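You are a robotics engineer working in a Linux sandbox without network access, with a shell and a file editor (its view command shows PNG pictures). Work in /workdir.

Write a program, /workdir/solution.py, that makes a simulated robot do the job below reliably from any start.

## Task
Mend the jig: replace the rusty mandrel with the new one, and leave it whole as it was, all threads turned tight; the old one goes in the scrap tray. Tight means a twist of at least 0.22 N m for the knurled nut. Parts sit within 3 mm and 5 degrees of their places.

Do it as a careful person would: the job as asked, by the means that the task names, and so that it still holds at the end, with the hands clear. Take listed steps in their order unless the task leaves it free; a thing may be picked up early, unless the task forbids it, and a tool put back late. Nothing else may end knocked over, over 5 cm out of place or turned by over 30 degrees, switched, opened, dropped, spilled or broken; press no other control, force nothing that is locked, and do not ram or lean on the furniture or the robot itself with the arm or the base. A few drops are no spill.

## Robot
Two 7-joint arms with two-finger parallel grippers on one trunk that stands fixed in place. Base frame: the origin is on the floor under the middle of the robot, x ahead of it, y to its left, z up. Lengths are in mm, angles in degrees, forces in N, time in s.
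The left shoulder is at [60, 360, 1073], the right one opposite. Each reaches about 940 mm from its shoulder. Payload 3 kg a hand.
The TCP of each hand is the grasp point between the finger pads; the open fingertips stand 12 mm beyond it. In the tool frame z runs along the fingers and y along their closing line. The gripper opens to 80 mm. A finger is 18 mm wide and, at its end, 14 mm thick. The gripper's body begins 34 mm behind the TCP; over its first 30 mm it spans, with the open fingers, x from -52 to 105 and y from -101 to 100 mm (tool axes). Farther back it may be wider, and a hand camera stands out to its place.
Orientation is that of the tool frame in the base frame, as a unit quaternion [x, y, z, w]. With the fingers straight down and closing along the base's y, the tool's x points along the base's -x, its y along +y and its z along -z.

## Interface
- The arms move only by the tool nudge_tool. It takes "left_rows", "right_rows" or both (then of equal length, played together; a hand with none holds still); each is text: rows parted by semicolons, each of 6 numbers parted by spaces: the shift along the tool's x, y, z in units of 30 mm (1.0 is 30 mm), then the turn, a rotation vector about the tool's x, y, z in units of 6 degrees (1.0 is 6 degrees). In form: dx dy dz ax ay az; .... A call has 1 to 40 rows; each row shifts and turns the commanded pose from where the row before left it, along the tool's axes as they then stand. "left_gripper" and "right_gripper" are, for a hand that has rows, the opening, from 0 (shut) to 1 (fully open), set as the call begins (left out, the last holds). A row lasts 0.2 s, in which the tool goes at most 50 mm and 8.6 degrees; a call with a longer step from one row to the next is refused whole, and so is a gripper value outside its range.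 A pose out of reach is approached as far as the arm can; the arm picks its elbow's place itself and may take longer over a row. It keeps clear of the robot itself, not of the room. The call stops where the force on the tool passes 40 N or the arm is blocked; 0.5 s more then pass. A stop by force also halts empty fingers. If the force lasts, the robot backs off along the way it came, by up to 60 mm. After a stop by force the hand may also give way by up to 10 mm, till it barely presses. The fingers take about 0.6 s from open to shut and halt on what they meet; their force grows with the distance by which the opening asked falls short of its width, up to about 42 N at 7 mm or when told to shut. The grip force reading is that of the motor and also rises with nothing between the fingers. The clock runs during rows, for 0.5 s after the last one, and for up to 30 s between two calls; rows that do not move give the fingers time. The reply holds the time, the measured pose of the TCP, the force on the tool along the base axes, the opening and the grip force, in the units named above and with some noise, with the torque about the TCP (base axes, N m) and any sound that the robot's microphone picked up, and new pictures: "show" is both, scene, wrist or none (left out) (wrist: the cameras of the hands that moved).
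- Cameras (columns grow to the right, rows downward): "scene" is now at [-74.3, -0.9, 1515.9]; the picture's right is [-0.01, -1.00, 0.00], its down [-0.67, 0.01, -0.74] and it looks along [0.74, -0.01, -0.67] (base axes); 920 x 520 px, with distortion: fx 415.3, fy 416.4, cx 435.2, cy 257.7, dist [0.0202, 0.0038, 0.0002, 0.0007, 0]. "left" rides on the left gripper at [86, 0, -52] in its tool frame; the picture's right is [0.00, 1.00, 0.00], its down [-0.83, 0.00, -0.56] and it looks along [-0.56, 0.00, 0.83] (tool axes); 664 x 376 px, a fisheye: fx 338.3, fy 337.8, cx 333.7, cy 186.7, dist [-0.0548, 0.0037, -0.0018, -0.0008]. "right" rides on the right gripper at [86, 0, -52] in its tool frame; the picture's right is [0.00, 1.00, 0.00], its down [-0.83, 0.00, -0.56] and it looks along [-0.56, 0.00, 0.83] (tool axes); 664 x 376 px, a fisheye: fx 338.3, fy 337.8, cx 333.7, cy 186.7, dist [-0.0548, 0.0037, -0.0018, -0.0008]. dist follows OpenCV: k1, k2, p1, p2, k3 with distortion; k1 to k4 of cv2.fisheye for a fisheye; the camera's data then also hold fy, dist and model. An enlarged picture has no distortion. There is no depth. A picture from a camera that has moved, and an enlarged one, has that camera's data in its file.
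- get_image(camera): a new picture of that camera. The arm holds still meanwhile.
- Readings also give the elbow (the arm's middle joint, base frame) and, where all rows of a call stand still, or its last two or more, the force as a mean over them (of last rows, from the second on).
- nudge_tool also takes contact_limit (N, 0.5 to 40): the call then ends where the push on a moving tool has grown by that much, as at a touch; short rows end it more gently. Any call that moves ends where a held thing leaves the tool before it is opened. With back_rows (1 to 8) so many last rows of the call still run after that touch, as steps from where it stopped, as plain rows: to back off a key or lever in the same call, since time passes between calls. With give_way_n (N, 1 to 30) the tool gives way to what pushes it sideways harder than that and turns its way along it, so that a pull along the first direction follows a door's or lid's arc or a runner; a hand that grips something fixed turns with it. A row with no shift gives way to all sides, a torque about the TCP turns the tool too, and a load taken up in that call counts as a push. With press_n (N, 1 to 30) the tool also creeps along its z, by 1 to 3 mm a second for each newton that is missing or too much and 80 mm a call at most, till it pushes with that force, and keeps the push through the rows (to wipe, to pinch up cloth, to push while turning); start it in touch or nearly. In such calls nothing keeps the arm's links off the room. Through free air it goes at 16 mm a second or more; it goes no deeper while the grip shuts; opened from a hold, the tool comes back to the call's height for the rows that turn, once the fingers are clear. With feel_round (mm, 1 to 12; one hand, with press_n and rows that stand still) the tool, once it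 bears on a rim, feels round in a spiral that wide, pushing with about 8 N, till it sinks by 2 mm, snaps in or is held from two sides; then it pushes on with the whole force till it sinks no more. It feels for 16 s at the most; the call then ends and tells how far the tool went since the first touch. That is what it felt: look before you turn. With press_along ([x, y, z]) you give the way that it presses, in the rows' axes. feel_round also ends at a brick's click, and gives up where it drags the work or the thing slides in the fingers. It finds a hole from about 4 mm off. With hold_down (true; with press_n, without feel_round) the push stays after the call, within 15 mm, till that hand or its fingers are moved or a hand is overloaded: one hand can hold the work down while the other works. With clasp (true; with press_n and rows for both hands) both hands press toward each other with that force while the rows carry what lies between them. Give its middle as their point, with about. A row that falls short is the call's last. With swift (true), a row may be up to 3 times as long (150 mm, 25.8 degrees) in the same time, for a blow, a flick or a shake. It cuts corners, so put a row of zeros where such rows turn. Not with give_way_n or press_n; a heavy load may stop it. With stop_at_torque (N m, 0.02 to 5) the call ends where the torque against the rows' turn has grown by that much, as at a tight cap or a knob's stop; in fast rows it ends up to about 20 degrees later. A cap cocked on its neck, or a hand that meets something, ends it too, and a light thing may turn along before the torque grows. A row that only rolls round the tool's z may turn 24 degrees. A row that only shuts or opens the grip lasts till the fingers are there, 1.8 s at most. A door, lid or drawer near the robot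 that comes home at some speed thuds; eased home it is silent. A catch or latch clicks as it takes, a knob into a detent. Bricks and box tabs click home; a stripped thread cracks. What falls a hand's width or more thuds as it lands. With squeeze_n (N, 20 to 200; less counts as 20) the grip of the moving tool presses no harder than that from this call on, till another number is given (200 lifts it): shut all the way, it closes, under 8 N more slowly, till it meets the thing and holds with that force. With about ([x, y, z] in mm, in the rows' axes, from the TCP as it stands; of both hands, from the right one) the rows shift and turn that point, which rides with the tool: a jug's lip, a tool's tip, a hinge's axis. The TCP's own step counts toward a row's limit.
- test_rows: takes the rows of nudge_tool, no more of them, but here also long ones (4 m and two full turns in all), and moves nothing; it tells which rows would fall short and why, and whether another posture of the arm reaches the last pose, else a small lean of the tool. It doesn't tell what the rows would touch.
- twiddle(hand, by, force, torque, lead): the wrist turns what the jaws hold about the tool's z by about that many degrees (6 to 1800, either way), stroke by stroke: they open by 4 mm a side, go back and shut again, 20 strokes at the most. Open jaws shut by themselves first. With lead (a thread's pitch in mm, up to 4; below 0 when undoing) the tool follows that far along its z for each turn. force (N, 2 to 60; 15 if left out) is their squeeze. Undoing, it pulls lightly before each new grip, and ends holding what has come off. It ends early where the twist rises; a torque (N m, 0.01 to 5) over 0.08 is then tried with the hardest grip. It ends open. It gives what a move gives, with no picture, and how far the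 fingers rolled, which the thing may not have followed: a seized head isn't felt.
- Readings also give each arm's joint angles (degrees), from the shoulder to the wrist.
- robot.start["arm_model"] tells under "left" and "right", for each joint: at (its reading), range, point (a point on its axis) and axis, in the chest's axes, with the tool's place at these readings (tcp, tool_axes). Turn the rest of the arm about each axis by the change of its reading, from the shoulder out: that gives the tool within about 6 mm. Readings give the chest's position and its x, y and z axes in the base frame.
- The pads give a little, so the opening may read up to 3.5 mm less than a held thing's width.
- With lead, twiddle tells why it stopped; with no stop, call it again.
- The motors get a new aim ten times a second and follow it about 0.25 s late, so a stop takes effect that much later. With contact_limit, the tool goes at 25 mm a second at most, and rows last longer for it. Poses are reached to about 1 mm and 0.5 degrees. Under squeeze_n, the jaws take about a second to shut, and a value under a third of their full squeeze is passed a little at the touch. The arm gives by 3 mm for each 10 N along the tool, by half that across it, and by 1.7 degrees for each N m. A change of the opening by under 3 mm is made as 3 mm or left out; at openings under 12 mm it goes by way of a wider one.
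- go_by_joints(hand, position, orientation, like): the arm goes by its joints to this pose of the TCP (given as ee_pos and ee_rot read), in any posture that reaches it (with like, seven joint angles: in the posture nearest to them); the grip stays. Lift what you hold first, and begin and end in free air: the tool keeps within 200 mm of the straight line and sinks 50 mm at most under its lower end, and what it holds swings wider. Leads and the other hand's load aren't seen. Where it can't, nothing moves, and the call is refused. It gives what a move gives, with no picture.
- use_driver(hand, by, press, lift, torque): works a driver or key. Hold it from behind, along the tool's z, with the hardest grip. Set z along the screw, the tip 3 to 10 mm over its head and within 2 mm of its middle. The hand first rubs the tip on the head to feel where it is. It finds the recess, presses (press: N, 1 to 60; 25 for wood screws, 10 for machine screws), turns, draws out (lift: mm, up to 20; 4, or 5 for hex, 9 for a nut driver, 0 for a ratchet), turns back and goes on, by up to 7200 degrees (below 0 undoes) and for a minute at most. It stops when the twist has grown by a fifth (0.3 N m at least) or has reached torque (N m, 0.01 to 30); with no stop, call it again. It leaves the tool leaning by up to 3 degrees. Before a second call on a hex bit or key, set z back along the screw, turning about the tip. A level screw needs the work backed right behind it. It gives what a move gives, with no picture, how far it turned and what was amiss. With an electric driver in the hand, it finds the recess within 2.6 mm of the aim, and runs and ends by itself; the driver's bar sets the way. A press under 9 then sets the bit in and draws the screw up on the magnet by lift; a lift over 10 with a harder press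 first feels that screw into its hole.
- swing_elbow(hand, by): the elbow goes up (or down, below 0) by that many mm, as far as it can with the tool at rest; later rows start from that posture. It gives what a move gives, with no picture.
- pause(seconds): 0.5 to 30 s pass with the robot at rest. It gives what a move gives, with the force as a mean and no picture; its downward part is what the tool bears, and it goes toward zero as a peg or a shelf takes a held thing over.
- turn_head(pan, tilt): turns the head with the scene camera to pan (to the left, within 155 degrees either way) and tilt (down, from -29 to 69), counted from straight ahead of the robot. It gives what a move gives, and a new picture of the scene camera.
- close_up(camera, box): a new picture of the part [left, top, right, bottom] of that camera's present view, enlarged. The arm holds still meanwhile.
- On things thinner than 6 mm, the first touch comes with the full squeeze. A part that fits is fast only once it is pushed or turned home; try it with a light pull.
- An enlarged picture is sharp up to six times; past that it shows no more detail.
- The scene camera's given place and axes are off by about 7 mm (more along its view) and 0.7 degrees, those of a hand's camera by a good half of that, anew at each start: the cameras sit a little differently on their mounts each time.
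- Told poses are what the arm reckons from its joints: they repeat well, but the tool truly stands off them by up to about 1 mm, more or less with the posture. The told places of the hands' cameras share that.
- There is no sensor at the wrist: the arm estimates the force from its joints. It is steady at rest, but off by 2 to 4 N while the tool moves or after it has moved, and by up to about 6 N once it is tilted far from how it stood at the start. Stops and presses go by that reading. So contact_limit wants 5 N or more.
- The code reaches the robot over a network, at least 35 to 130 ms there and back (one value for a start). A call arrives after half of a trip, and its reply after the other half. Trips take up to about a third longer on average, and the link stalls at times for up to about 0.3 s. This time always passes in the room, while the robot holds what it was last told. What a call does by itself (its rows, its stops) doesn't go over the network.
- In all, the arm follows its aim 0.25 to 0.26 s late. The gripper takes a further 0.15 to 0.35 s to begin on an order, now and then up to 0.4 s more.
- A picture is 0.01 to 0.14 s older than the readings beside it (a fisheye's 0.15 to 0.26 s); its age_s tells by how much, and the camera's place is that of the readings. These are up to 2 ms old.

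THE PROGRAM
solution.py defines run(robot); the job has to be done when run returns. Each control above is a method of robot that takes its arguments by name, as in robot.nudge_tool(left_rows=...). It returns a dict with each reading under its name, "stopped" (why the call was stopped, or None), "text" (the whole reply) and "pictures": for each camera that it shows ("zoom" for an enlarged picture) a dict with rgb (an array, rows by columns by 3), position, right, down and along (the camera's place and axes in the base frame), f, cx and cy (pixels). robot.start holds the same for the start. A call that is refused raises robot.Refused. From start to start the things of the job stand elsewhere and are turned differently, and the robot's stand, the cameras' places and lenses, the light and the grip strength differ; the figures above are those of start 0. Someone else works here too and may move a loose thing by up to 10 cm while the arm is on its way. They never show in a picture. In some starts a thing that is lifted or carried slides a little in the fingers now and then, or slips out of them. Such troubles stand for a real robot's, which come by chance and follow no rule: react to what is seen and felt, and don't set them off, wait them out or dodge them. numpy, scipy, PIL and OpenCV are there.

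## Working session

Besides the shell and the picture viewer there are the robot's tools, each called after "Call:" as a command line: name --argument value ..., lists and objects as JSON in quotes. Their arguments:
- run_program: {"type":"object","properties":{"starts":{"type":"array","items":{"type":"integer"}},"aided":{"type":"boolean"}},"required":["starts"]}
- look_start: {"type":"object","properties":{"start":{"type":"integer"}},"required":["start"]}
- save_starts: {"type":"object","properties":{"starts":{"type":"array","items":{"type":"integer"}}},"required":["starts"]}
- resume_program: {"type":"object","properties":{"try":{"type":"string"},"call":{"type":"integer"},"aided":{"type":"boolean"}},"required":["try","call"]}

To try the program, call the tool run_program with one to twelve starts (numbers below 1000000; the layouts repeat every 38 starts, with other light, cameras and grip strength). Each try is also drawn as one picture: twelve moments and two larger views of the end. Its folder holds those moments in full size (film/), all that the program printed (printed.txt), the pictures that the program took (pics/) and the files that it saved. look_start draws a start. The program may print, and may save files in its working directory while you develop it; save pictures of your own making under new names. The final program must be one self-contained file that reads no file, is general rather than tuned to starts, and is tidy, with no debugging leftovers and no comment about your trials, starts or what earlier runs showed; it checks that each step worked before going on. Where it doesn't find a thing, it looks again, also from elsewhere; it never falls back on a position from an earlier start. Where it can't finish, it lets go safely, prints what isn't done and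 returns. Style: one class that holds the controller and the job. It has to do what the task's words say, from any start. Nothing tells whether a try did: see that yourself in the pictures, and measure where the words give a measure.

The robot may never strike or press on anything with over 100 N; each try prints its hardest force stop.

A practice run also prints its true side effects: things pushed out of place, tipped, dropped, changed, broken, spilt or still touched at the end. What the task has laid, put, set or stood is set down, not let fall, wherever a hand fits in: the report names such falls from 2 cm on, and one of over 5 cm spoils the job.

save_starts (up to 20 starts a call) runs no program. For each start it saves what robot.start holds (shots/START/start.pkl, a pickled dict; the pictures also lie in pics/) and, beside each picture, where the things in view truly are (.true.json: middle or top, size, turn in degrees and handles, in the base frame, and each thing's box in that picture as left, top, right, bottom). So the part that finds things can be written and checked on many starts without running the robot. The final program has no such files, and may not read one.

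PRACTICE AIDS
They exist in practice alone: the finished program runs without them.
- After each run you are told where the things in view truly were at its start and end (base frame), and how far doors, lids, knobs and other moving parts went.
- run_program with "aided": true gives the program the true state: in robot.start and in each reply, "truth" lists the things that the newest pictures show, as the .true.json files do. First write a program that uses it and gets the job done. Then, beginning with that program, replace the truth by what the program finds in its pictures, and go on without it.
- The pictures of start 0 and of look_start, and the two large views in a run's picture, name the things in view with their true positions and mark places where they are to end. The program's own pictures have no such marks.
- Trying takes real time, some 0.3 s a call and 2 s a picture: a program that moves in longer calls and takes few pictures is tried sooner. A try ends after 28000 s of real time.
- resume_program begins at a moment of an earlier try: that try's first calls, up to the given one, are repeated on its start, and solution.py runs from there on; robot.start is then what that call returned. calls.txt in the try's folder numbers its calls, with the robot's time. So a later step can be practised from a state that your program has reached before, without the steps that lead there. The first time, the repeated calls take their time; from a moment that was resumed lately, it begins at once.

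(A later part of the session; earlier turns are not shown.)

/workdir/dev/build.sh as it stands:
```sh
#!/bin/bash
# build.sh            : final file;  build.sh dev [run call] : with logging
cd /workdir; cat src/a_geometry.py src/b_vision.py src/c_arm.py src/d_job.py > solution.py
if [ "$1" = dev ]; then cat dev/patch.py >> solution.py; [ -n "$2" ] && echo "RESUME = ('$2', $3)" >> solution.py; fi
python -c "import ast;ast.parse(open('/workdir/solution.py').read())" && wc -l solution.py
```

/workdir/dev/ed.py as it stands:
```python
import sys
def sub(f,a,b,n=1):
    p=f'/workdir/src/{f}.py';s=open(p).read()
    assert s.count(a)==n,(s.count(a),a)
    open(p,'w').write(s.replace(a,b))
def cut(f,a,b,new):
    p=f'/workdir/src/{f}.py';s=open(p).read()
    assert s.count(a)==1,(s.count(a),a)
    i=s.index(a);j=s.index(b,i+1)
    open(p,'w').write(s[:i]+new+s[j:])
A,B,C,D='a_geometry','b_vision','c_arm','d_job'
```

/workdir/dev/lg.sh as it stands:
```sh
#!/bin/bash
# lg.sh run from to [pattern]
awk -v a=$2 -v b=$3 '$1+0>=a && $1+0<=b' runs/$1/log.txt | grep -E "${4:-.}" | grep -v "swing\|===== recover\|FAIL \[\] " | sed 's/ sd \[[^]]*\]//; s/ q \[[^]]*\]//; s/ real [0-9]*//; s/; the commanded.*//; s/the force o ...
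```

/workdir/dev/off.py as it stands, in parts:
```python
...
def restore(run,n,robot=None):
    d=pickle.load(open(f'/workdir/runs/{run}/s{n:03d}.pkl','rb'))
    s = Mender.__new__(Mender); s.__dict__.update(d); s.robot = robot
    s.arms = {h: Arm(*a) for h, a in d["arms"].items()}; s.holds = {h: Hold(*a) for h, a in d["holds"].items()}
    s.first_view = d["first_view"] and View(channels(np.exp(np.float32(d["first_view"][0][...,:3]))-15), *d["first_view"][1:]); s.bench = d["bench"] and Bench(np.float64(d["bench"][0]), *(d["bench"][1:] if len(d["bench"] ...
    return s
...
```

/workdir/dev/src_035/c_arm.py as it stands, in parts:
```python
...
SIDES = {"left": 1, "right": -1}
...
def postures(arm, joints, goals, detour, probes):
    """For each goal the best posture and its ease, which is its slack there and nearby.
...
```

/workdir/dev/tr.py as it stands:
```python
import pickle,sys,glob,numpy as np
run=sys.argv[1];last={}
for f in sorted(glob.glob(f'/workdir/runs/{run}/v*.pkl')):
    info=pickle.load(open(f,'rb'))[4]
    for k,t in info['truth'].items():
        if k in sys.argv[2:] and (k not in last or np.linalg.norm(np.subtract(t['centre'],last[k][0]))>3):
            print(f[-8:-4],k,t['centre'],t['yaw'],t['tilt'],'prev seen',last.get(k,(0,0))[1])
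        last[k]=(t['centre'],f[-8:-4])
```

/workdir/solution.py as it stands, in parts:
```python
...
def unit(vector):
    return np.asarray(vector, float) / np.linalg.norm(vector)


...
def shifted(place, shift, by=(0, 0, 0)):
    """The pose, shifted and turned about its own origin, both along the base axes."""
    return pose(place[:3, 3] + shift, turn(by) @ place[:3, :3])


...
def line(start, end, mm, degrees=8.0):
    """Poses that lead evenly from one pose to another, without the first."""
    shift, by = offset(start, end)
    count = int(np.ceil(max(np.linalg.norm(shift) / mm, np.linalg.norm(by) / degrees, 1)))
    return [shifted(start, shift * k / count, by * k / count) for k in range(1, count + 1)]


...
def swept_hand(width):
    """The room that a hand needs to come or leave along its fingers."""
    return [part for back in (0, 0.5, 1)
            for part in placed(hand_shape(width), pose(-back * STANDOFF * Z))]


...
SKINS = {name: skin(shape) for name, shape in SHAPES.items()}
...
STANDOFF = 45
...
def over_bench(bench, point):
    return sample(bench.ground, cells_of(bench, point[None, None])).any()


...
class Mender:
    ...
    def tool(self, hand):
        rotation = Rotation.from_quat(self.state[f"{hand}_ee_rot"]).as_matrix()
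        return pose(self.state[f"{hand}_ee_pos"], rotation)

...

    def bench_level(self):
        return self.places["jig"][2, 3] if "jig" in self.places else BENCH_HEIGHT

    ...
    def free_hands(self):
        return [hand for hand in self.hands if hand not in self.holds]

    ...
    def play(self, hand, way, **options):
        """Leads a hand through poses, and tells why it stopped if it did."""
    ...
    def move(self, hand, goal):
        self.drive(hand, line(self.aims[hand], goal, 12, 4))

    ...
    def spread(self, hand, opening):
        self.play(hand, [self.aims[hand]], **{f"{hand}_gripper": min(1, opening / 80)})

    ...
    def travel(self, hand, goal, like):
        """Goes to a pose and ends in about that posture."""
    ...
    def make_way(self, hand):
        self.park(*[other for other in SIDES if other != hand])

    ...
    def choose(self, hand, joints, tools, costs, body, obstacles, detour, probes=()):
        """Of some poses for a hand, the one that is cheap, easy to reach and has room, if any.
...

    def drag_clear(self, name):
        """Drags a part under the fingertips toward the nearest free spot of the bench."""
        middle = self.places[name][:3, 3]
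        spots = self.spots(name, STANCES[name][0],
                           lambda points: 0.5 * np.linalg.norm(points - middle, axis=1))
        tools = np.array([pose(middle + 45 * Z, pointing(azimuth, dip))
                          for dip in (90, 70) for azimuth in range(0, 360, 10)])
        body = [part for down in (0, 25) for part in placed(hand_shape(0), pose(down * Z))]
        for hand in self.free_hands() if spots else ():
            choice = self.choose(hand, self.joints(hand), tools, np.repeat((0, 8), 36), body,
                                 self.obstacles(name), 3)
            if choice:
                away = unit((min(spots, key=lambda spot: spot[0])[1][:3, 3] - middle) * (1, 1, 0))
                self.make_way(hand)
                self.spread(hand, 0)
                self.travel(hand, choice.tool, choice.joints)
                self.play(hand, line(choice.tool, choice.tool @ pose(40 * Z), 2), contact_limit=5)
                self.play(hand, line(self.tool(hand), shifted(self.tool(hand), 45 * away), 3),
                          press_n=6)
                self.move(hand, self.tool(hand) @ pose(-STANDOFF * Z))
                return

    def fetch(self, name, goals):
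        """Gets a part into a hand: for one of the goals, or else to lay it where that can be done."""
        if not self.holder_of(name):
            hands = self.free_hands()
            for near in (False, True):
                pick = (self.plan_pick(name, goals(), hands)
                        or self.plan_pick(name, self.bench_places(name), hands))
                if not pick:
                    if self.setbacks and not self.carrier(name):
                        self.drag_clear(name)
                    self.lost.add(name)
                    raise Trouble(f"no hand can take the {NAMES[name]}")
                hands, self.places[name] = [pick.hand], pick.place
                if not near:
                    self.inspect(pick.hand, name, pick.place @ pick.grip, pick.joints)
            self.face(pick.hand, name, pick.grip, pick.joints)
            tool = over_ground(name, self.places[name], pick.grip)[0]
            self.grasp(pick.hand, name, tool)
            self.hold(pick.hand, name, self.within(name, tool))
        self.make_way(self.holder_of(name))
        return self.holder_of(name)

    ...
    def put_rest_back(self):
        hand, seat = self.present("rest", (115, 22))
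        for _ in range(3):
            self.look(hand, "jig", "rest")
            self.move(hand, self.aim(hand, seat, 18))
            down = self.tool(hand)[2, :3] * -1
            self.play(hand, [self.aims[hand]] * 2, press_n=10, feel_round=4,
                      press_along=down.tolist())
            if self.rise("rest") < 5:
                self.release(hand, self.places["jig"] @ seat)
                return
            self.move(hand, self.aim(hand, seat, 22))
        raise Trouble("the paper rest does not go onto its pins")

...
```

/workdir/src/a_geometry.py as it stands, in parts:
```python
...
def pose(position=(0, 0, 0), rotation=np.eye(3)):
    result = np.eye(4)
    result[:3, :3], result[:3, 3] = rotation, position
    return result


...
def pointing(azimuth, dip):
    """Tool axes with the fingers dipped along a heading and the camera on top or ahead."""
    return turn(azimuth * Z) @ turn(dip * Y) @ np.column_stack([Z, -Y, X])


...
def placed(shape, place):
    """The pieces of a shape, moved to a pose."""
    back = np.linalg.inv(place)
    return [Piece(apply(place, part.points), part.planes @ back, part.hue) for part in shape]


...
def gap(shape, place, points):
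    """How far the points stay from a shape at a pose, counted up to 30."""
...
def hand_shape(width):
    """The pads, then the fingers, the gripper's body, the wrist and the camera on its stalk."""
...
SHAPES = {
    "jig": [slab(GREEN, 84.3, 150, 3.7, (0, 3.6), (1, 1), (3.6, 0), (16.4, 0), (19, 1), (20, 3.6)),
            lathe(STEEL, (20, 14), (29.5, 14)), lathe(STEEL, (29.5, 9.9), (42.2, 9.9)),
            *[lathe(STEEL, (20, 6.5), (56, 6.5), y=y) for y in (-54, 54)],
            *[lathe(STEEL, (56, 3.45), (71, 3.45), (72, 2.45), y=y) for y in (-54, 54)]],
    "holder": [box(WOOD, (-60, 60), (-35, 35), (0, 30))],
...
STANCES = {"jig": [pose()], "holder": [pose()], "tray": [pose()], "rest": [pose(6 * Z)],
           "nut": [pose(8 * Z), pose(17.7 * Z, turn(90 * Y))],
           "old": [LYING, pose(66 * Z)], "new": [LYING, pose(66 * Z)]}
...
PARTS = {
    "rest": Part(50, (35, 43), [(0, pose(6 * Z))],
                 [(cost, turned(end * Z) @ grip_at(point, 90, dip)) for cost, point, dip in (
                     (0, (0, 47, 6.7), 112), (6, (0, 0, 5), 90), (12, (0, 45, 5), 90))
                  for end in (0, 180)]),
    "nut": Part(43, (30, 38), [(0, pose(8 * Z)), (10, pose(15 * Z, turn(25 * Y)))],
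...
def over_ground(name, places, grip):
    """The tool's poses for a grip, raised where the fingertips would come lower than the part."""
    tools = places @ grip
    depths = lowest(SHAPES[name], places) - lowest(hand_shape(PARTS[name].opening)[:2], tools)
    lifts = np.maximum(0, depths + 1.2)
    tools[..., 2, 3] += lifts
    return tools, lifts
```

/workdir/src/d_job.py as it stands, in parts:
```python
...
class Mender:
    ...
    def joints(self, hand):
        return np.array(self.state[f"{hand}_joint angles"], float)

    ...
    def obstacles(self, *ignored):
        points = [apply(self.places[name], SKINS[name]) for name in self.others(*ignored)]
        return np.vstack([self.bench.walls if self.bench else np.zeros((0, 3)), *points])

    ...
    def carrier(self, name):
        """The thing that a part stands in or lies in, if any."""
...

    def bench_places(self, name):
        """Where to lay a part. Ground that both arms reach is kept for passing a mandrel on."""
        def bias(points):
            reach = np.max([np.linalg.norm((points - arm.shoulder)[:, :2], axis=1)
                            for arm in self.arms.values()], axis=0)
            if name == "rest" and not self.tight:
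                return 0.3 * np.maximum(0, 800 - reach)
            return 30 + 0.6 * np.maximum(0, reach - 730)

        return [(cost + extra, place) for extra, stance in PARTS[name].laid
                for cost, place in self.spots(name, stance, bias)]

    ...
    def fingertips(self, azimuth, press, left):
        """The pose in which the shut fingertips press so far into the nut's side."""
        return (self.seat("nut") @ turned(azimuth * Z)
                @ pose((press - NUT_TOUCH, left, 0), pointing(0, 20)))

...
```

```bash
cd /workdir; cat > /tmp/t.py <<'E'
exec(open('/workdir/dev/off.py').read())
m=restore('035_start64',52)
name='rest';print(m.carrier(name),m.places[name],m.lost)
middle = m.places[name][:3, 3]
spots = m.spots(name, STANCES[name][0], lambda points: 0.5 * np.linalg.norm(points - middle, axis=1))
print(len(spots), min(spots,key=lambda s:s[0]))
tools = np.array([pose(middle + 45 * Z, pointing(azimuth, dip)) for dip in (90, 70) for azimuth in range(0, 360, 10)])
body = [part for down in (0, 25) for part in placed(hand_shape(0), pose(down * Z))]
print(np.array([gap(body,t,m.obstacles(name)) for t in tools]))
for h in SIDES: print(postures(m.arms[h],m.joints(h),tools,3,())[1])
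E
python /tmp/t.py; dev/lg.sh 036_start64 52 66 | cut -c1-150
```

```text
None [[  0.8  -0.    0.5 796. ]
 [  0.    1.    0.   -2.3]
 [ -0.5  -0.    0.8 731.3]
 [  0.    0.    0.    1. ]] set()
600 (np.float64(63.73473417928766), array([[ -0.3,   1. ,   0. , 818.2],
       [ -1. ,  -0.3,   0. ,  76. ],
       [  0. ,   0. ,   1. , 725.9],
       [  0. ,   0. ,   0. ,   1. ]]))
[  5.3   6.4   3.8   3.5   0.9  -7.6  -7.6  -7.6  -7.6  -7.7 -18.8 -30.3 -31.  -19.7  -8.8  -4.    0.2   6.    9.1   0.1  -8.3  -8.6   0.8  -7.6  -7.6  -7.6  -7.6  -7.7 -18.8 -30.3 -31.  -19.7  -8.8
  -4.    0.2   6.  -14.6 -19.4 -22.2 -22.3 -19.6 -15.2 -10.2 -15.4 -22.4 -31.  -31.9 -28.  -18.3  -7.1  -3.7  -2.7   3.4   3.7   4.3  -0.5  -9.9 -10.8  -1.   -1.   -4.8  -8.6 -12.4 -11.5  -6.  -17.6
 -27.9 -31.9 -31.  -22.5 -15.9 -10.4]
[-inf -inf -inf -inf -inf -inf -inf -inf -inf -inf -inf -inf -inf -inf -inf -inf -inf -inf -inf -inf -inf -inf -inf -inf -inf -inf -inf -inf -inf -inf -inf -inf -inf -inf -inf -inf 22.  25.  25.
 21.2 10.8 -inf -inf -inf -inf -inf -inf -inf -inf -inf -inf -inf -inf -inf -inf -inf -inf -inf -inf -inf -inf -inf -inf 15.  10.6  3.9  3.3 14.3 22.  22.  22.  22. ]
[-inf -inf -inf -inf -inf -inf -inf -inf -inf -inf -inf -inf -inf -inf -inf -inf -inf -inf -inf -inf -inf -inf -inf -inf -inf -inf -inf -inf -inf -inf -inf -inf -inf -inf -inf -inf 25.  25.  25.
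 22.  22.  14.4  3.3  4.6 11.5 16.4 -inf -inf -inf -inf -inf -inf -inf -inf -inf -inf -inf -inf -inf -inf -inf -inf -inf -inf -inf -inf -inf -inf 14.1 23.2 25.  25. ]
 52 176.2 PLAN {}
 52 176.2 ===== ['rest']('lay',)
 52 176.2 plan_pick rest None 0.0s
 52 176.2 plan_pick rest None 0.0s
 52 176.2 TROUBLE no hand can take the paper rest
 53 179.2 ===== find_lost
 55 180.3 locate rest FAIL [0.0] [796.0, -4.0, 736.0]
 55 180.3 locate rest OK [0.72, 0.68, 0.92, 0.89, 0.54] [791.7 -4. 737.2] tilt 30.5 yaw -2.1 moved [7.5 2.6] err [-4.3 -0. 1.2] true yaw -90.0 tilt 14
 57 180.3 nudge r 5 -> [689.4 -54.1 960.8] w 46.0 F [-1.3 -0.8 -1.6]
 59 213.1 locate rest FAIL [0.0] [796.0, -4.0, 736.0]
 59 213.1 locate rest OK [0.72, 0.7, 0.65, 0.92, 0.46, 0.52, 0.92, 0.82] [791.7 -4.1 737.4] tilt 30.8 yaw -2.4 moved [0.3 0.4] err [-4.3 -0.1 1.4] tru
 59 213.1 ===== ['rest']('lay',)
 59 213.1 plan_pick rest None 0.3s
 59 213.1 plan_pick rest None 0.3s
 59 213.1 TROUBLE no hand can take the paper rest
 60 245.7 ===== find_lost
 62 246.8 locate rest FAIL [0.0] [796.0, -4.0, 736.0]
 62 246.8 locate rest OK [0.72, 0.68, 0.9, 0.46, 0.51, 0.89, 0.0] [791.7 -4. 737.3] tilt 30.5 yaw -2.3 moved [0.1 0.3] err [-4.3 -0. 1.3] true yaw -90
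 64 246.8 nudge r 5 -> [689.4 -54.1 960.8] w 46.0 F [-1.3 -0.8 -1.8]
 66 279.5 locate rest FAIL [0.0] [796.0, -4.0, 736.0]
 66 279.5 locate rest OK [0.73, 0.64, 0.91, 0.47, 0.52, 0.55, 0.0] [793.2 -3.6 735.9] tilt 32.0 yaw 0.5 moved [2.1 2.9] err [-2.8 0.4 -0.1] true yaw -
 66 279.5 ===== ['rest']('lay',)
 66 279.5 plan_pick rest None 0.0s
 66 279.5 plan_pick rest None 0.0s
 66 279.5 TROUBLE no hand can take the paper rest
```

```bash
cd /workdir; cat > /tmp/e.py <<'E'
exec(open('/workdir/dev/ed.py').read())
cut(D,'    def drag_clear(self','    def fetch(self','''    def drag_clear(self, name):
        """Drags a part under the fingertips toward the nearest free spot of the bench."""
        middle, size = self.places[name][:3, 3], np.ptp(SKINS[name], axis=0)
        length = self.places[name][:3, size.argmax()] * size.max()
        spots = self.spots(name, STANCES[name][0],
                           lambda points: 0.5 * np.linalg.norm(points - middle, axis=1))
        options = list(itertools.product((0, 0.33, -0.33), (90, 72, 55), range(0, 360, 15)))
        tools = np.array([pose(middle + share * length + 20 * Z, pointing(azimuth, dip))
                          for share, dip, azimuth in options])
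        costs = np.array([30 * abs(share) + (90 - dip) / 3 for share, dip, _ in options])
        for hand in self.free_hands() if spots else ():
            choice = self.choose(hand, self.joints(hand), tools, costs, swept_hand(0),
                                 self.obstacles(name), 3)
            if choice:
                away = unit((min(spots, key=lambda spot: spot[0])[1][:3, 3] - middle) * (1, 1, 0))
                self.make_way(hand)
                self.spread(hand, 0)
                self.travel(hand, shifted(choice.tool, 20 * Z), choice.joints)
                self.play(hand, line(self.aims[hand], shifted(choice.tool, -15 * Z), 2),
                          contact_limit=5)
                self.play(hand, line(self.tool(hand), shifted(self.tool(hand), 50 * away), 3),
                          press_n=6, press_along=(-self.tool(hand)[2, :3]).tolist())
                self.move(hand, shifted(self.tool(hand), STANDOFF * Z))
                return

''')
sub(D,'''            down = self.tool(hand)[2, :3] * -1
            self.play(hand, [self.aims[hand]] * 2, press_n=10, feel_round=4,
                      press_along=down.tolist())
''','''            self.play(hand, [self.aims[hand]] * 2, press_n=10, feel_round=4,
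                      press_along=self.downward(hand))
''')
sub(D,'press_along=(-self.tool(hand)[2, :3]).tolist())','press_along=self.downward(hand))')
sub(D,'''    def bench_level(self):''','''    def downward(self, hand):
        return (-self.tool(hand)[2, :3]).tolist()

    def bench_level(self):''')
E
python /tmp/e.py;  dev/build.sh dev 035_start64 52; echo '_MAXTR = 5' >> solution.py
```

```text
1814 solution.py
```

Call:
resume_program --try "035_start64" --call 52 --aided true

```text
start 64: the program ran to its end; ended at 888 s after 252 calls; force stops 0; side effects: none; picture: runs/037_start64/film.png
truly, at the start (base frame, mm): new mandrel middle [607.0, -261.0, 798.0], turned -100.0 degrees; paper rest middle [735.0, -30.0, 782.0], turned -90.0 degrees; knurled nut middle [735.0, -30.0, 764.0], turned -90.0 degrees; rusty mandrel middle [735.0, -30.0, 810.0], turned -90.0 degrees; scrap tray top [761.0, 259.0, 724.0], turned -104.0 degrees; mandrel holder middle [637.0, -266.0, 735.0], turned -100.0 degrees; scrap tray middle [761.0, 259.0, 735.0], turned -104.0 degrees
truly, at the end (base frame, mm): new mandrel middle [735.0, -31.0, 810.0], turned -89.0 degrees; paper rest middle [823.0, 87.0, 726.0], turned -91.0 degrees; knurled nut middle [735.0, -30.0, 764.0], turned -51.0 degrees; rusty mandrel middle [764.0, 259.0, 730.0], turned 75.0 degrees; scrap tray top [761.0, 259.0, 724.0], turned -104.0 degrees; scrap tray middle [761.0, 259.0, 735.0], turned -104.0 degrees; leaflet middle [1104.0, 18.0, 853.0], turned -85.0 degrees; mandrel holder middle [637.0, -266.0, 735.0], turned -100.0 degrees
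176 s: no hand can take the paper rest
260 s: no hand can take the paper rest
353 s: no hand can take the paper rest
797 s: no hand can take the paper rest
dev stop
```

```bash
cd /workdir; dev/lg.sh 037_start64 52 100 "nudge|TROU|locate rest OK" | cut -c1-150 | head -40; python dev/tr.py 037_start64 rest
```

```text
 52 176.2 TROUBLE no hand can take the paper rest
 55 180.3 locate rest OK [0.72, 0.68, 0.91, 0.45, 0.91, 0.46] [791.5 -4.1 737.8] tilt 30.8 yaw -2.7 moved [8.1 3. ] err [-4.5 -0.1 1.8] true yaw -90.0
 57 180.3 nudge r 5 -> [689.6 -54. 960.8] w 46.0 F [-1.3 -0.8 -1.6]
 59 213.0 locate rest OK [0.68, 0.68, 0.91, 0.46, 0.49, 0.9] [791.8 -4.1 737.5] tilt 30.9 yaw -2.3 moved [0.4 0.5] err [-4.2 -0.1 1.5] true yaw -90.0 
 61 213.0 nudge r 14 -> [619.9 -380. 1020.2] w 46.0 F [0.4 1.5 -3. ]
 62 246.5 nudge l 1 {'left_gripper': 0.0} -> [619. 379.2 1019.9] w 0.0 F [-0.3 -0.6 0.2]
 64 247.9 nudge l 18 -> [792.6 37.5 775.4] w 0.0 F [0.5 1.1 0.9]
 65 252.3 nudge l 18 {'contact_limit': 5} -> [792.1 38. 765.6] w 0.0 F [0.7 -0.3 3. ] stopped in row 7 (left hand): TOUCH
 66 254.2 nudge l 17 {'press_n': 6} -> [807.8 86.5 742.9] w 0.0 F [-0.6 -0.4 1.3]
 67 258.2 nudge l 4 -> [807.4 86.7 787.3] w 0.0 F [-0.8 -1.3 -0.9]
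 67 259.5 TROUBLE no hand can take the paper rest
 68 259.5 nudge l 1 {'left_gripper': 0.14} -> [807.5 86.6 787.6] w 10.9 F [-0.5 -0.6 -0.9]
 69 260.7 nudge l 6 -> [807.6 101. 830.2] w 10.9 F [-0.1 0.2 -0.6]
 72 266.1 locate rest OK [0.51, 0.72, 0.73, 0.71, 0.64, 0.37, 0.7] [801. -6. 740.7] tilt 3.6 yaw -0.7 moved [9.9 31.5] err [-0. -5. 14.7] true yaw -90
 74 266.1 nudge l 18 -> [619. 378.8 1020.4] w 10.9 F [0.8 -1.5 2.4]
 76 300.3 nudge r 14 -> [690.2 -57.7 960.8] w 46.0 F [-0.9 0.7 -3.1]
 78 304.9 locate rest OK [0.98, 0.99, 0.39, 0.46, 0.0] [797.5 -2.3 726.5] tilt 0.7 yaw -0.1 moved [15.1 3.7] err [-3.5 -1.3 0.5] true yaw -90.0 tilt 1
 80 304.9 nudge r 14 -> [619.3 -379.7 1020.4] w 46.0 F [1. -1.2 -3. ]
 81 338.4 nudge l 1 {'left_gripper': 0.0} -> [619.1 379.3 1020.2] w 0.0 F [-0.7 -1.3 0.9]
 83 339.5 nudge l 18 -> [797.9 39.6 768.1] w 0.0 F [-0.7 -0.7 0.3]
 84 343.8 nudge l 18 {'contact_limit': 5} -> [797.9 40.2 747.3] w 0.0 F [-0.3 0.8 0.6] stopped in row 13 (left hand): TOUCH
 85 346.9 nudge l 17 {'press_n': 6} -> [811.2 86.7 747.3] w 0.0 F [0. -1.3 9.5]
 86 350.9 nudge l 4 -> [811. 87.6 788.6] w 0.0 F [0.3 -0.4 -0.1]
 87 352.2 nudge l 1 -> [810.9 86.8 792.9] w 0.0 F [1.2 -0.4 -1.4]
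 87 353.0 TROUBLE no hand can take the paper rest
 88 353.0 nudge l 1 {'left_gripper': 0.14} -> [810.8 86.7 793.3] w 10.9 F [1.6 0.3 -1.3]
 89 354.1 nudge l 6 -> [811.1 112.7 829.7] w 10.9 F [-0.4 -0.1 -0.4]
 92 359.5 locate rest OK [0.61, 0.58, 0.58, 0.75, 0.58, 0.55] [813.7 36.1 734.1] tilt 7.1 yaw -1.1 moved [42.4 7.2] 
 94 359.5 nudge l 21 -> [702.5 83.7 960.8] w 10.9 F [1.9 -1.7 0.5]
 96 395.5 locate rest OK [1.0, 0.85, 0.35, 1.0, 1.0, 0.45, 0.0] [812.2 38.3 726.3] tilt 0.1 yaw -0.7 moved [8.3 7.1] 
 98 395.5 nudge l 28 -> [621.1 -15. 852.9] w 10.9 F [1.9 -1.3 -1.5]
v055 rest [796.0, -4.0, 736.0] -90.0 148 prev seen 0
v072 rest [801.0, -1.0, 726.0] -90.0 180 prev seen v059
```

```bash
cd /workdir; cat > /tmp/e.py <<'E'
exec(open('/workdir/dev/ed.py').read())
cut(D,'    def drag_clear(self','    def fetch(self','''    def way_out(self, name):
        """A shift over the bench that brings a part to a free spot within easy reach, if any."""
        place, obstacles = self.places[name], self.obstacles(name)
        spots = self.spots(name, STANCES[name][0], lambda points: (
            0.2 * np.linalg.norm(points - place[:3, 3], axis=1)
            + np.maximum(0, self.reaches(points).min(axis=0) - 700)))
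        least = min(0, gap(SHAPES[name], place, obstacles)) - 1
        for _, spot in sorted(spots, key=lambda spot: spot[0]):
            shift = (spot - place)[:3, 3] * (1, 1, 0)
            if all(gap(SHAPES[name], shifted(place, share * shift), obstacles) > least
                   for share in np.linspace(0.1, 0.9, 9)):
                return unit(shift) * np.clip(np.linalg.norm(shift), 30, 150)
        return None

    def drag_clear(self, name):
        """Drags a part that can't be gripped where it lies, under the shut fingertips."""
        place, size, shift = self.places[name], np.ptp(SKINS[name], axis=0), self.way_out(name)
        length = place[:3, size.argmax()] * size.max()
        options = list(itertools.product((0, 0.25, -0.25), (90, 72, 55), range(0, 360, 15)))
        tools = np.array([pose(place[:3, 3] + share * length + 20 * Z, pointing(azimuth, dip))
                          for share, dip, azimuth in options])
        costs = np.array([60 * abs(share) + (90 - dip) / 3 for share, dip, _ in options])
        for hand in self.free_hands() if shift is not None else ():
            choice = self.choose(hand, self.joints(hand), tools, costs, swept_hand(0),
                                 self.obstacles(name), 3)
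            if choice:
                self.make_way(hand)
                self.spread(hand, 0)
                self.travel(hand, shifted(choice.tool, 20 * Z), choice.joints)
                self.play(hand, line(self.aims[hand], shifted(choice.tool, -15 * Z), 2),
                          contact_limit=5)
                way = line(self.tool(hand), shifted(self.tool(hand), shift), 4)
                way = itertools.takewhile(
                    lambda tool: gap(hand_shape(0), tool, self.obstacles(name)) > -3, way)
                self.play(hand, list(way), press_n=8, press_along=self.downward(hand))
                self.move(hand, shifted(self.tool(hand), STANDOFF * Z))
                return

''')
sub(D,'''        def bias(points):
            reach = np.max([np.linalg.norm((points - arm.shoulder)[:, :2], axis=1)
                            for arm in self.arms.values()], axis=0)
''','''        def bias(points):
            reach = self.reaches(points).max(axis=0)
''')
sub(D,'''    def bench_places(self, name):''','''    def reaches(self, points):
        """How far each arm has to reach out for points."""
        return np.array([np.linalg.norm((points - arm.shoulder)[:, :2], axis=1)
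                         for arm in self.arms.values()])

    def bench_places(self, name):''')
E
python /tmp/e.py; ls runs/037_start64/s*.pkl | tail -6; tail -n 22 runs/037_start64/log.txt | cut -c1-140 | head -16; tail -3 runs/037_start64/calls.txt
```

```text
runs/037_start64/s187.pkl
runs/037_start64/s203.pkl
runs/037_start64/s259.pkl
runs/037_start64/s287.pkl
runs/037_start64/s290.pkl
runs/037_start64/s297.pkl
<run_path>.Trouble: no hand can take the paper rest

During handling of the above exception, another exception occurred:

Traceback (most recent call last):
  File "solution.py", line 1809, in run
    _M.append(m); _log("PLAN", _PLAN); m.mend(); _log("END real %d" % (_time.time() - _t0))
                                       ~~~~~~^^
  File "solution.py", line 1659, in mend
    if not self.attempt(action):
           ~~~~~~~~~~~~^^^^^^^^
  File "solution.py", line 1798, in _att
    try: return _attempt(s, act)
                ~~~~~~~~^^^^^^^^
  File "solution.py", line 1623, in attempt
    action()
302 885.6 s nudge_tool
303 887.0 s nudge_tool
304 887.7 s nudge_tool
```

```bash
cd /workdir; cat > /tmp/e.py <<'E'
exec(open('/workdir/dev/ed.py').read())
cut(D,'    def drag_clear(self','    def fetch(self','''    def drag_clear(self, name):
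        """Drags a part that can't be gripped where it lies, under the shut fingertips."""
        place, size, shift = self.places[name], np.ptp(SKINS[name], axis=0), self.way_out(name)
        if shift is None:
            return
        length = place[:3, size.argmax()] * size.max()
        options = list(itertools.product((0, 0.25, -0.25), (90, 72, 55), range(0, 360, 15)))
        tools = np.array([pose(place[:3, 3] + share * length + 20 * Z, pointing(azimuth, dip))
                          for share, dip, azimuth in options])
        costs = np.array([60 * abs(share) + (90 - dip) / 3 for share, dip, _ in options])
        passed = np.vstack([self.obstacles(name) - share * shift for share in np.linspace(0, 1, 5)])
        for hand in self.free_hands():
            choice = self.choose(hand, self.joints(hand), tools, costs, swept_hand(0), passed, 3)
            if choice:
                self.make_way(hand)
                self.spread(hand, 0)
                self.travel(hand, shifted(choice.tool, 20 * Z), choice.joints)
                self.play(hand, line(self.aims[hand], shifted(choice.tool, -15 * Z), 2),
                          contact_limit=5)
                self.play(hand, line(self.tool(hand), shifted(self.tool(hand), shift), 4),
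                          press_n=8, press_along=self.downward(hand))
                self.move(hand, shifted(self.tool(hand), STANDOFF * Z))
                return

''')
E
python /tmp/e.py; dev/lg.sh 037_start64 280 304 "====|TROU|plan" | cut -c1-140;  dev/build.sh dev 037_start64 287; echo '_MAXTR = 6' >> solution.py
```

```text
280 785.6 plan_held old (39, 0
287 797.3 ===== put_rest_back
287 797.3 plan_pick rest None 0.3s
287 797.3 plan_pick rest None 0.3s
287 797.3 TROUBLE no hand can take the paper rest
290 805.0 ===== find_lost
297 841.2 ===== put_rest_back
297 841.2 plan_pick rest None 0.3s
297 841.2 plan_pick rest None 0.3s
304 887.7 TROUBLE no hand can take the paper rest
1831 solution.py
```

Call:
resume_program --try "037_start64" --call 287 --aided true

```text
start 64: the program ran to its end; ended at 1106 s after 38 calls; force stops 0; side effects: none; picture: runs/038_start64/film.png
truly, at the start (base frame, mm): new mandrel middle [607.0, -261.0, 798.0], turned -100.0 degrees; paper rest middle [735.0, -30.0, 782.0], turned -90.0 degrees; knurled nut middle [735.0, -30.0, 764.0], turned -90.0 degrees; rusty mandrel middle [735.0, -30.0, 810.0], turned -90.0 degrees; scrap tray top [761.0, 259.0, 724.0], turned -104.0 degrees; mandrel holder middle [637.0, -266.0, 735.0], turned -100.0 degrees; scrap tray middle [761.0, 259.0, 735.0], turned -104.0 degrees
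truly, at the end (base frame, mm): 
797 s: no hand can take the paper rest
840 s: no hand can take the paper rest
906 s: no hand can take the paper rest
973 s: no hand can take the paper rest
1039 s: no hand can take the paper rest
dev stop
```

```bash
cd /workdir; ls runs/038_start64/s*.pkl | tail -3; cat > /tmp/t.py <<'E'
exec(open('/workdir/dev/off.py').read())
import glob
n=int(sorted(glob.glob('runs/038_start64/s*.pkl'))[-1][-7:-4])
m=restore('038_start64',n)
name='rest';print(m.carrier(name),m.places[name],m.lost)
sh=m.way_out(name);print(sh)
place=m.places[name]
spots = m.spots(name, STANCES[name][0], lambda points: (0.2 * np.linalg.norm(points - place[:3, 3], axis=1)+ np.maximum(0, m.reaches(points).min(axis=0) - 700)))
for c,s in sorted(spots,key=lambda s:s[0])[:200:20]: print(round(c),s[:2,3])
print(m.reaches(place[None,:3,3]))
for k,v in m.places.items(): print(k,v[:3,3])
for cost,g in PARTS[name].grips:
    t,l=over_ground(name,place[None],g)
    print(l,gap(swept_hand(50),t[0],m.obstacles()),[postures(m.arms[h],m.joints(h),t,3,())[1] for h in SIDES])
E
python /tmp/t.py
```

```text
runs/038_start64/s318.pkl
runs/038_start64/s319.pkl
runs/038_start64/s325.pkl
None [[  1.    0.   -0.  811.3]
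 [ -0.    1.   -0.   38.4]
 [  0.    0.    1.  726.9]
 [  0.    0.    0.    1. ]] set()
None
38 [706.2 108. ]
43 [722.2 124. ]
45 [706.2  92. ]
47 [690.2 108. ]
50 [674.2 124. ]
51 [722.2 124. ]
53 [690.2 124. ]
55 [642.2 156. ]
56 [690.2 108. ]
56 [738.2 108. ]
[[817.2]
 [850.7]]
jig [735.3 -32.  721.3]
rest [811.3  38.4 726.9]
nut [734.9 -32.1 765.5]
old [759.5 259.2 733.8]
holder [ 635.7 -267.3  719.6]
tray [758.2 259.4 720.7]
new [735.1 -31.8 811.8]
[0.1] -6.334681888397668 [array([22.]), array([-inf])]
[0.2] -29.89693812342125 [array([-inf]), array([-inf])]
[0.] -17.426640898409566 [array([-inf]), array([-inf])]
[0.] -17.426640898409545 [array([-inf]), array([-inf])]
[0.] 4.999999999999773 [array([-inf]), array([-inf])]
[0.] -10.58650542014919 [array([-inf]), array([-inf])]
```

```bash
cd /workdir; cat > /tmp/e.py <<'E'
exec(open('/workdir/dev/ed.py').read())
cut(D,'    def way_out(self','    def drag_clear(self','''    def way_out(self, name):
        """The free shift over the bench that gives a part the most room within easy reach."""
        place, obstacles, best = self.places[name], self.obstacles(name), (-np.inf, None)
        least = min(0, gap(SHAPES[name], place, obstacles)) - 1
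        for way in map(heading, range(0, 360, 15)):
            for length in range(10, 130, 10):
                moved = shifted(place, length * way)
                room = gap(SHAPES[name], moved, obstacles)
                if room < least or not over_bench(self.bench, moved[:3, 3] + 70 * way):
                    break
                score = room - max(0, self.reaches(moved[None, :3, 3]).min() - 700) - length / 10
                if length > 30 and score > best[0]:
                    best = score, length * way
        return best[1]

''')
E
python /tmp/e.py; python /tmp/t.py | sed -n 5p;  dev/build.sh dev 037_start64 287; echo '_MAXTR = 6' >> solution.py
```

```text
[ 0. 80.  0.]
1832 solution.py
```

Call:
resume_program --try "037_start64" --call 287 --aided true

```text
start 64: the program ran to its end; ended at 999 s after 57 calls; force stops 0; side effects: none; picture: runs/039_start64/film.png
truly, at the start (base frame, mm): new mandrel middle [607.0, -261.0, 798.0], turned -100.0 degrees; paper rest middle [735.0, -30.0, 782.0], turned -90.0 degrees; knurled nut middle [735.0, -30.0, 764.0], turned -90.0 degrees; rusty mandrel middle [735.0, -30.0, 810.0], turned -90.0 degrees; scrap tray top [761.0, 259.0, 724.0], turned -104.0 degrees; mandrel holder middle [637.0, -266.0, 735.0], turned -100.0 degrees; scrap tray middle [761.0, 259.0, 735.0], turned -104.0 degrees
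truly, at the end (base frame, mm): new mandrel middle [735.0, -31.0, 810.0], turned -89.0 degrees; paper rest middle [735.0, -30.0, 782.0], turned -90.0 degrees; knurled nut middle [735.0, -30.0, 764.0], turned -51.0 degrees; rusty mandrel middle [764.0, 259.0, 730.0], turned 75.0 degrees; scrap tray top [761.0, 259.0, 724.0], turned -104.0 degrees; mandrel holder middle [637.0, -266.0, 735.0], turned -100.0 degrees; scrap tray middle [761.0, 259.0, 735.0], turned -104.0 degrees; catch tray middle [745.0, 535.0, 731.0], turned -90.0 degrees; top plate middle [630.0, 580.0, 732.0], turned -90.0 degrees; hand wheel middle [737.0, 660.0, 747.0], turned 112.0 degrees; thumb nut middle [605.0, 687.0, 728.0], turned -90.0 degrees; thumb nut middle [663.0, 687.0, 728.0], turned -90.0 degrees; steel roller middle [800.0, 652.0, 743.0], turned 5.0 degrees; roller rest middle [795.0, 660.0, 732.0], turned -90.0 degrees
797 s: no hand can take the paper rest
887 s: no hand can take the paper rest
The jig is mended, and the rusty mandrel lies in the scrap tray.
```

```bash
cd /workdir; dev/build.sh dev
```

```text
1831 solution.py
```

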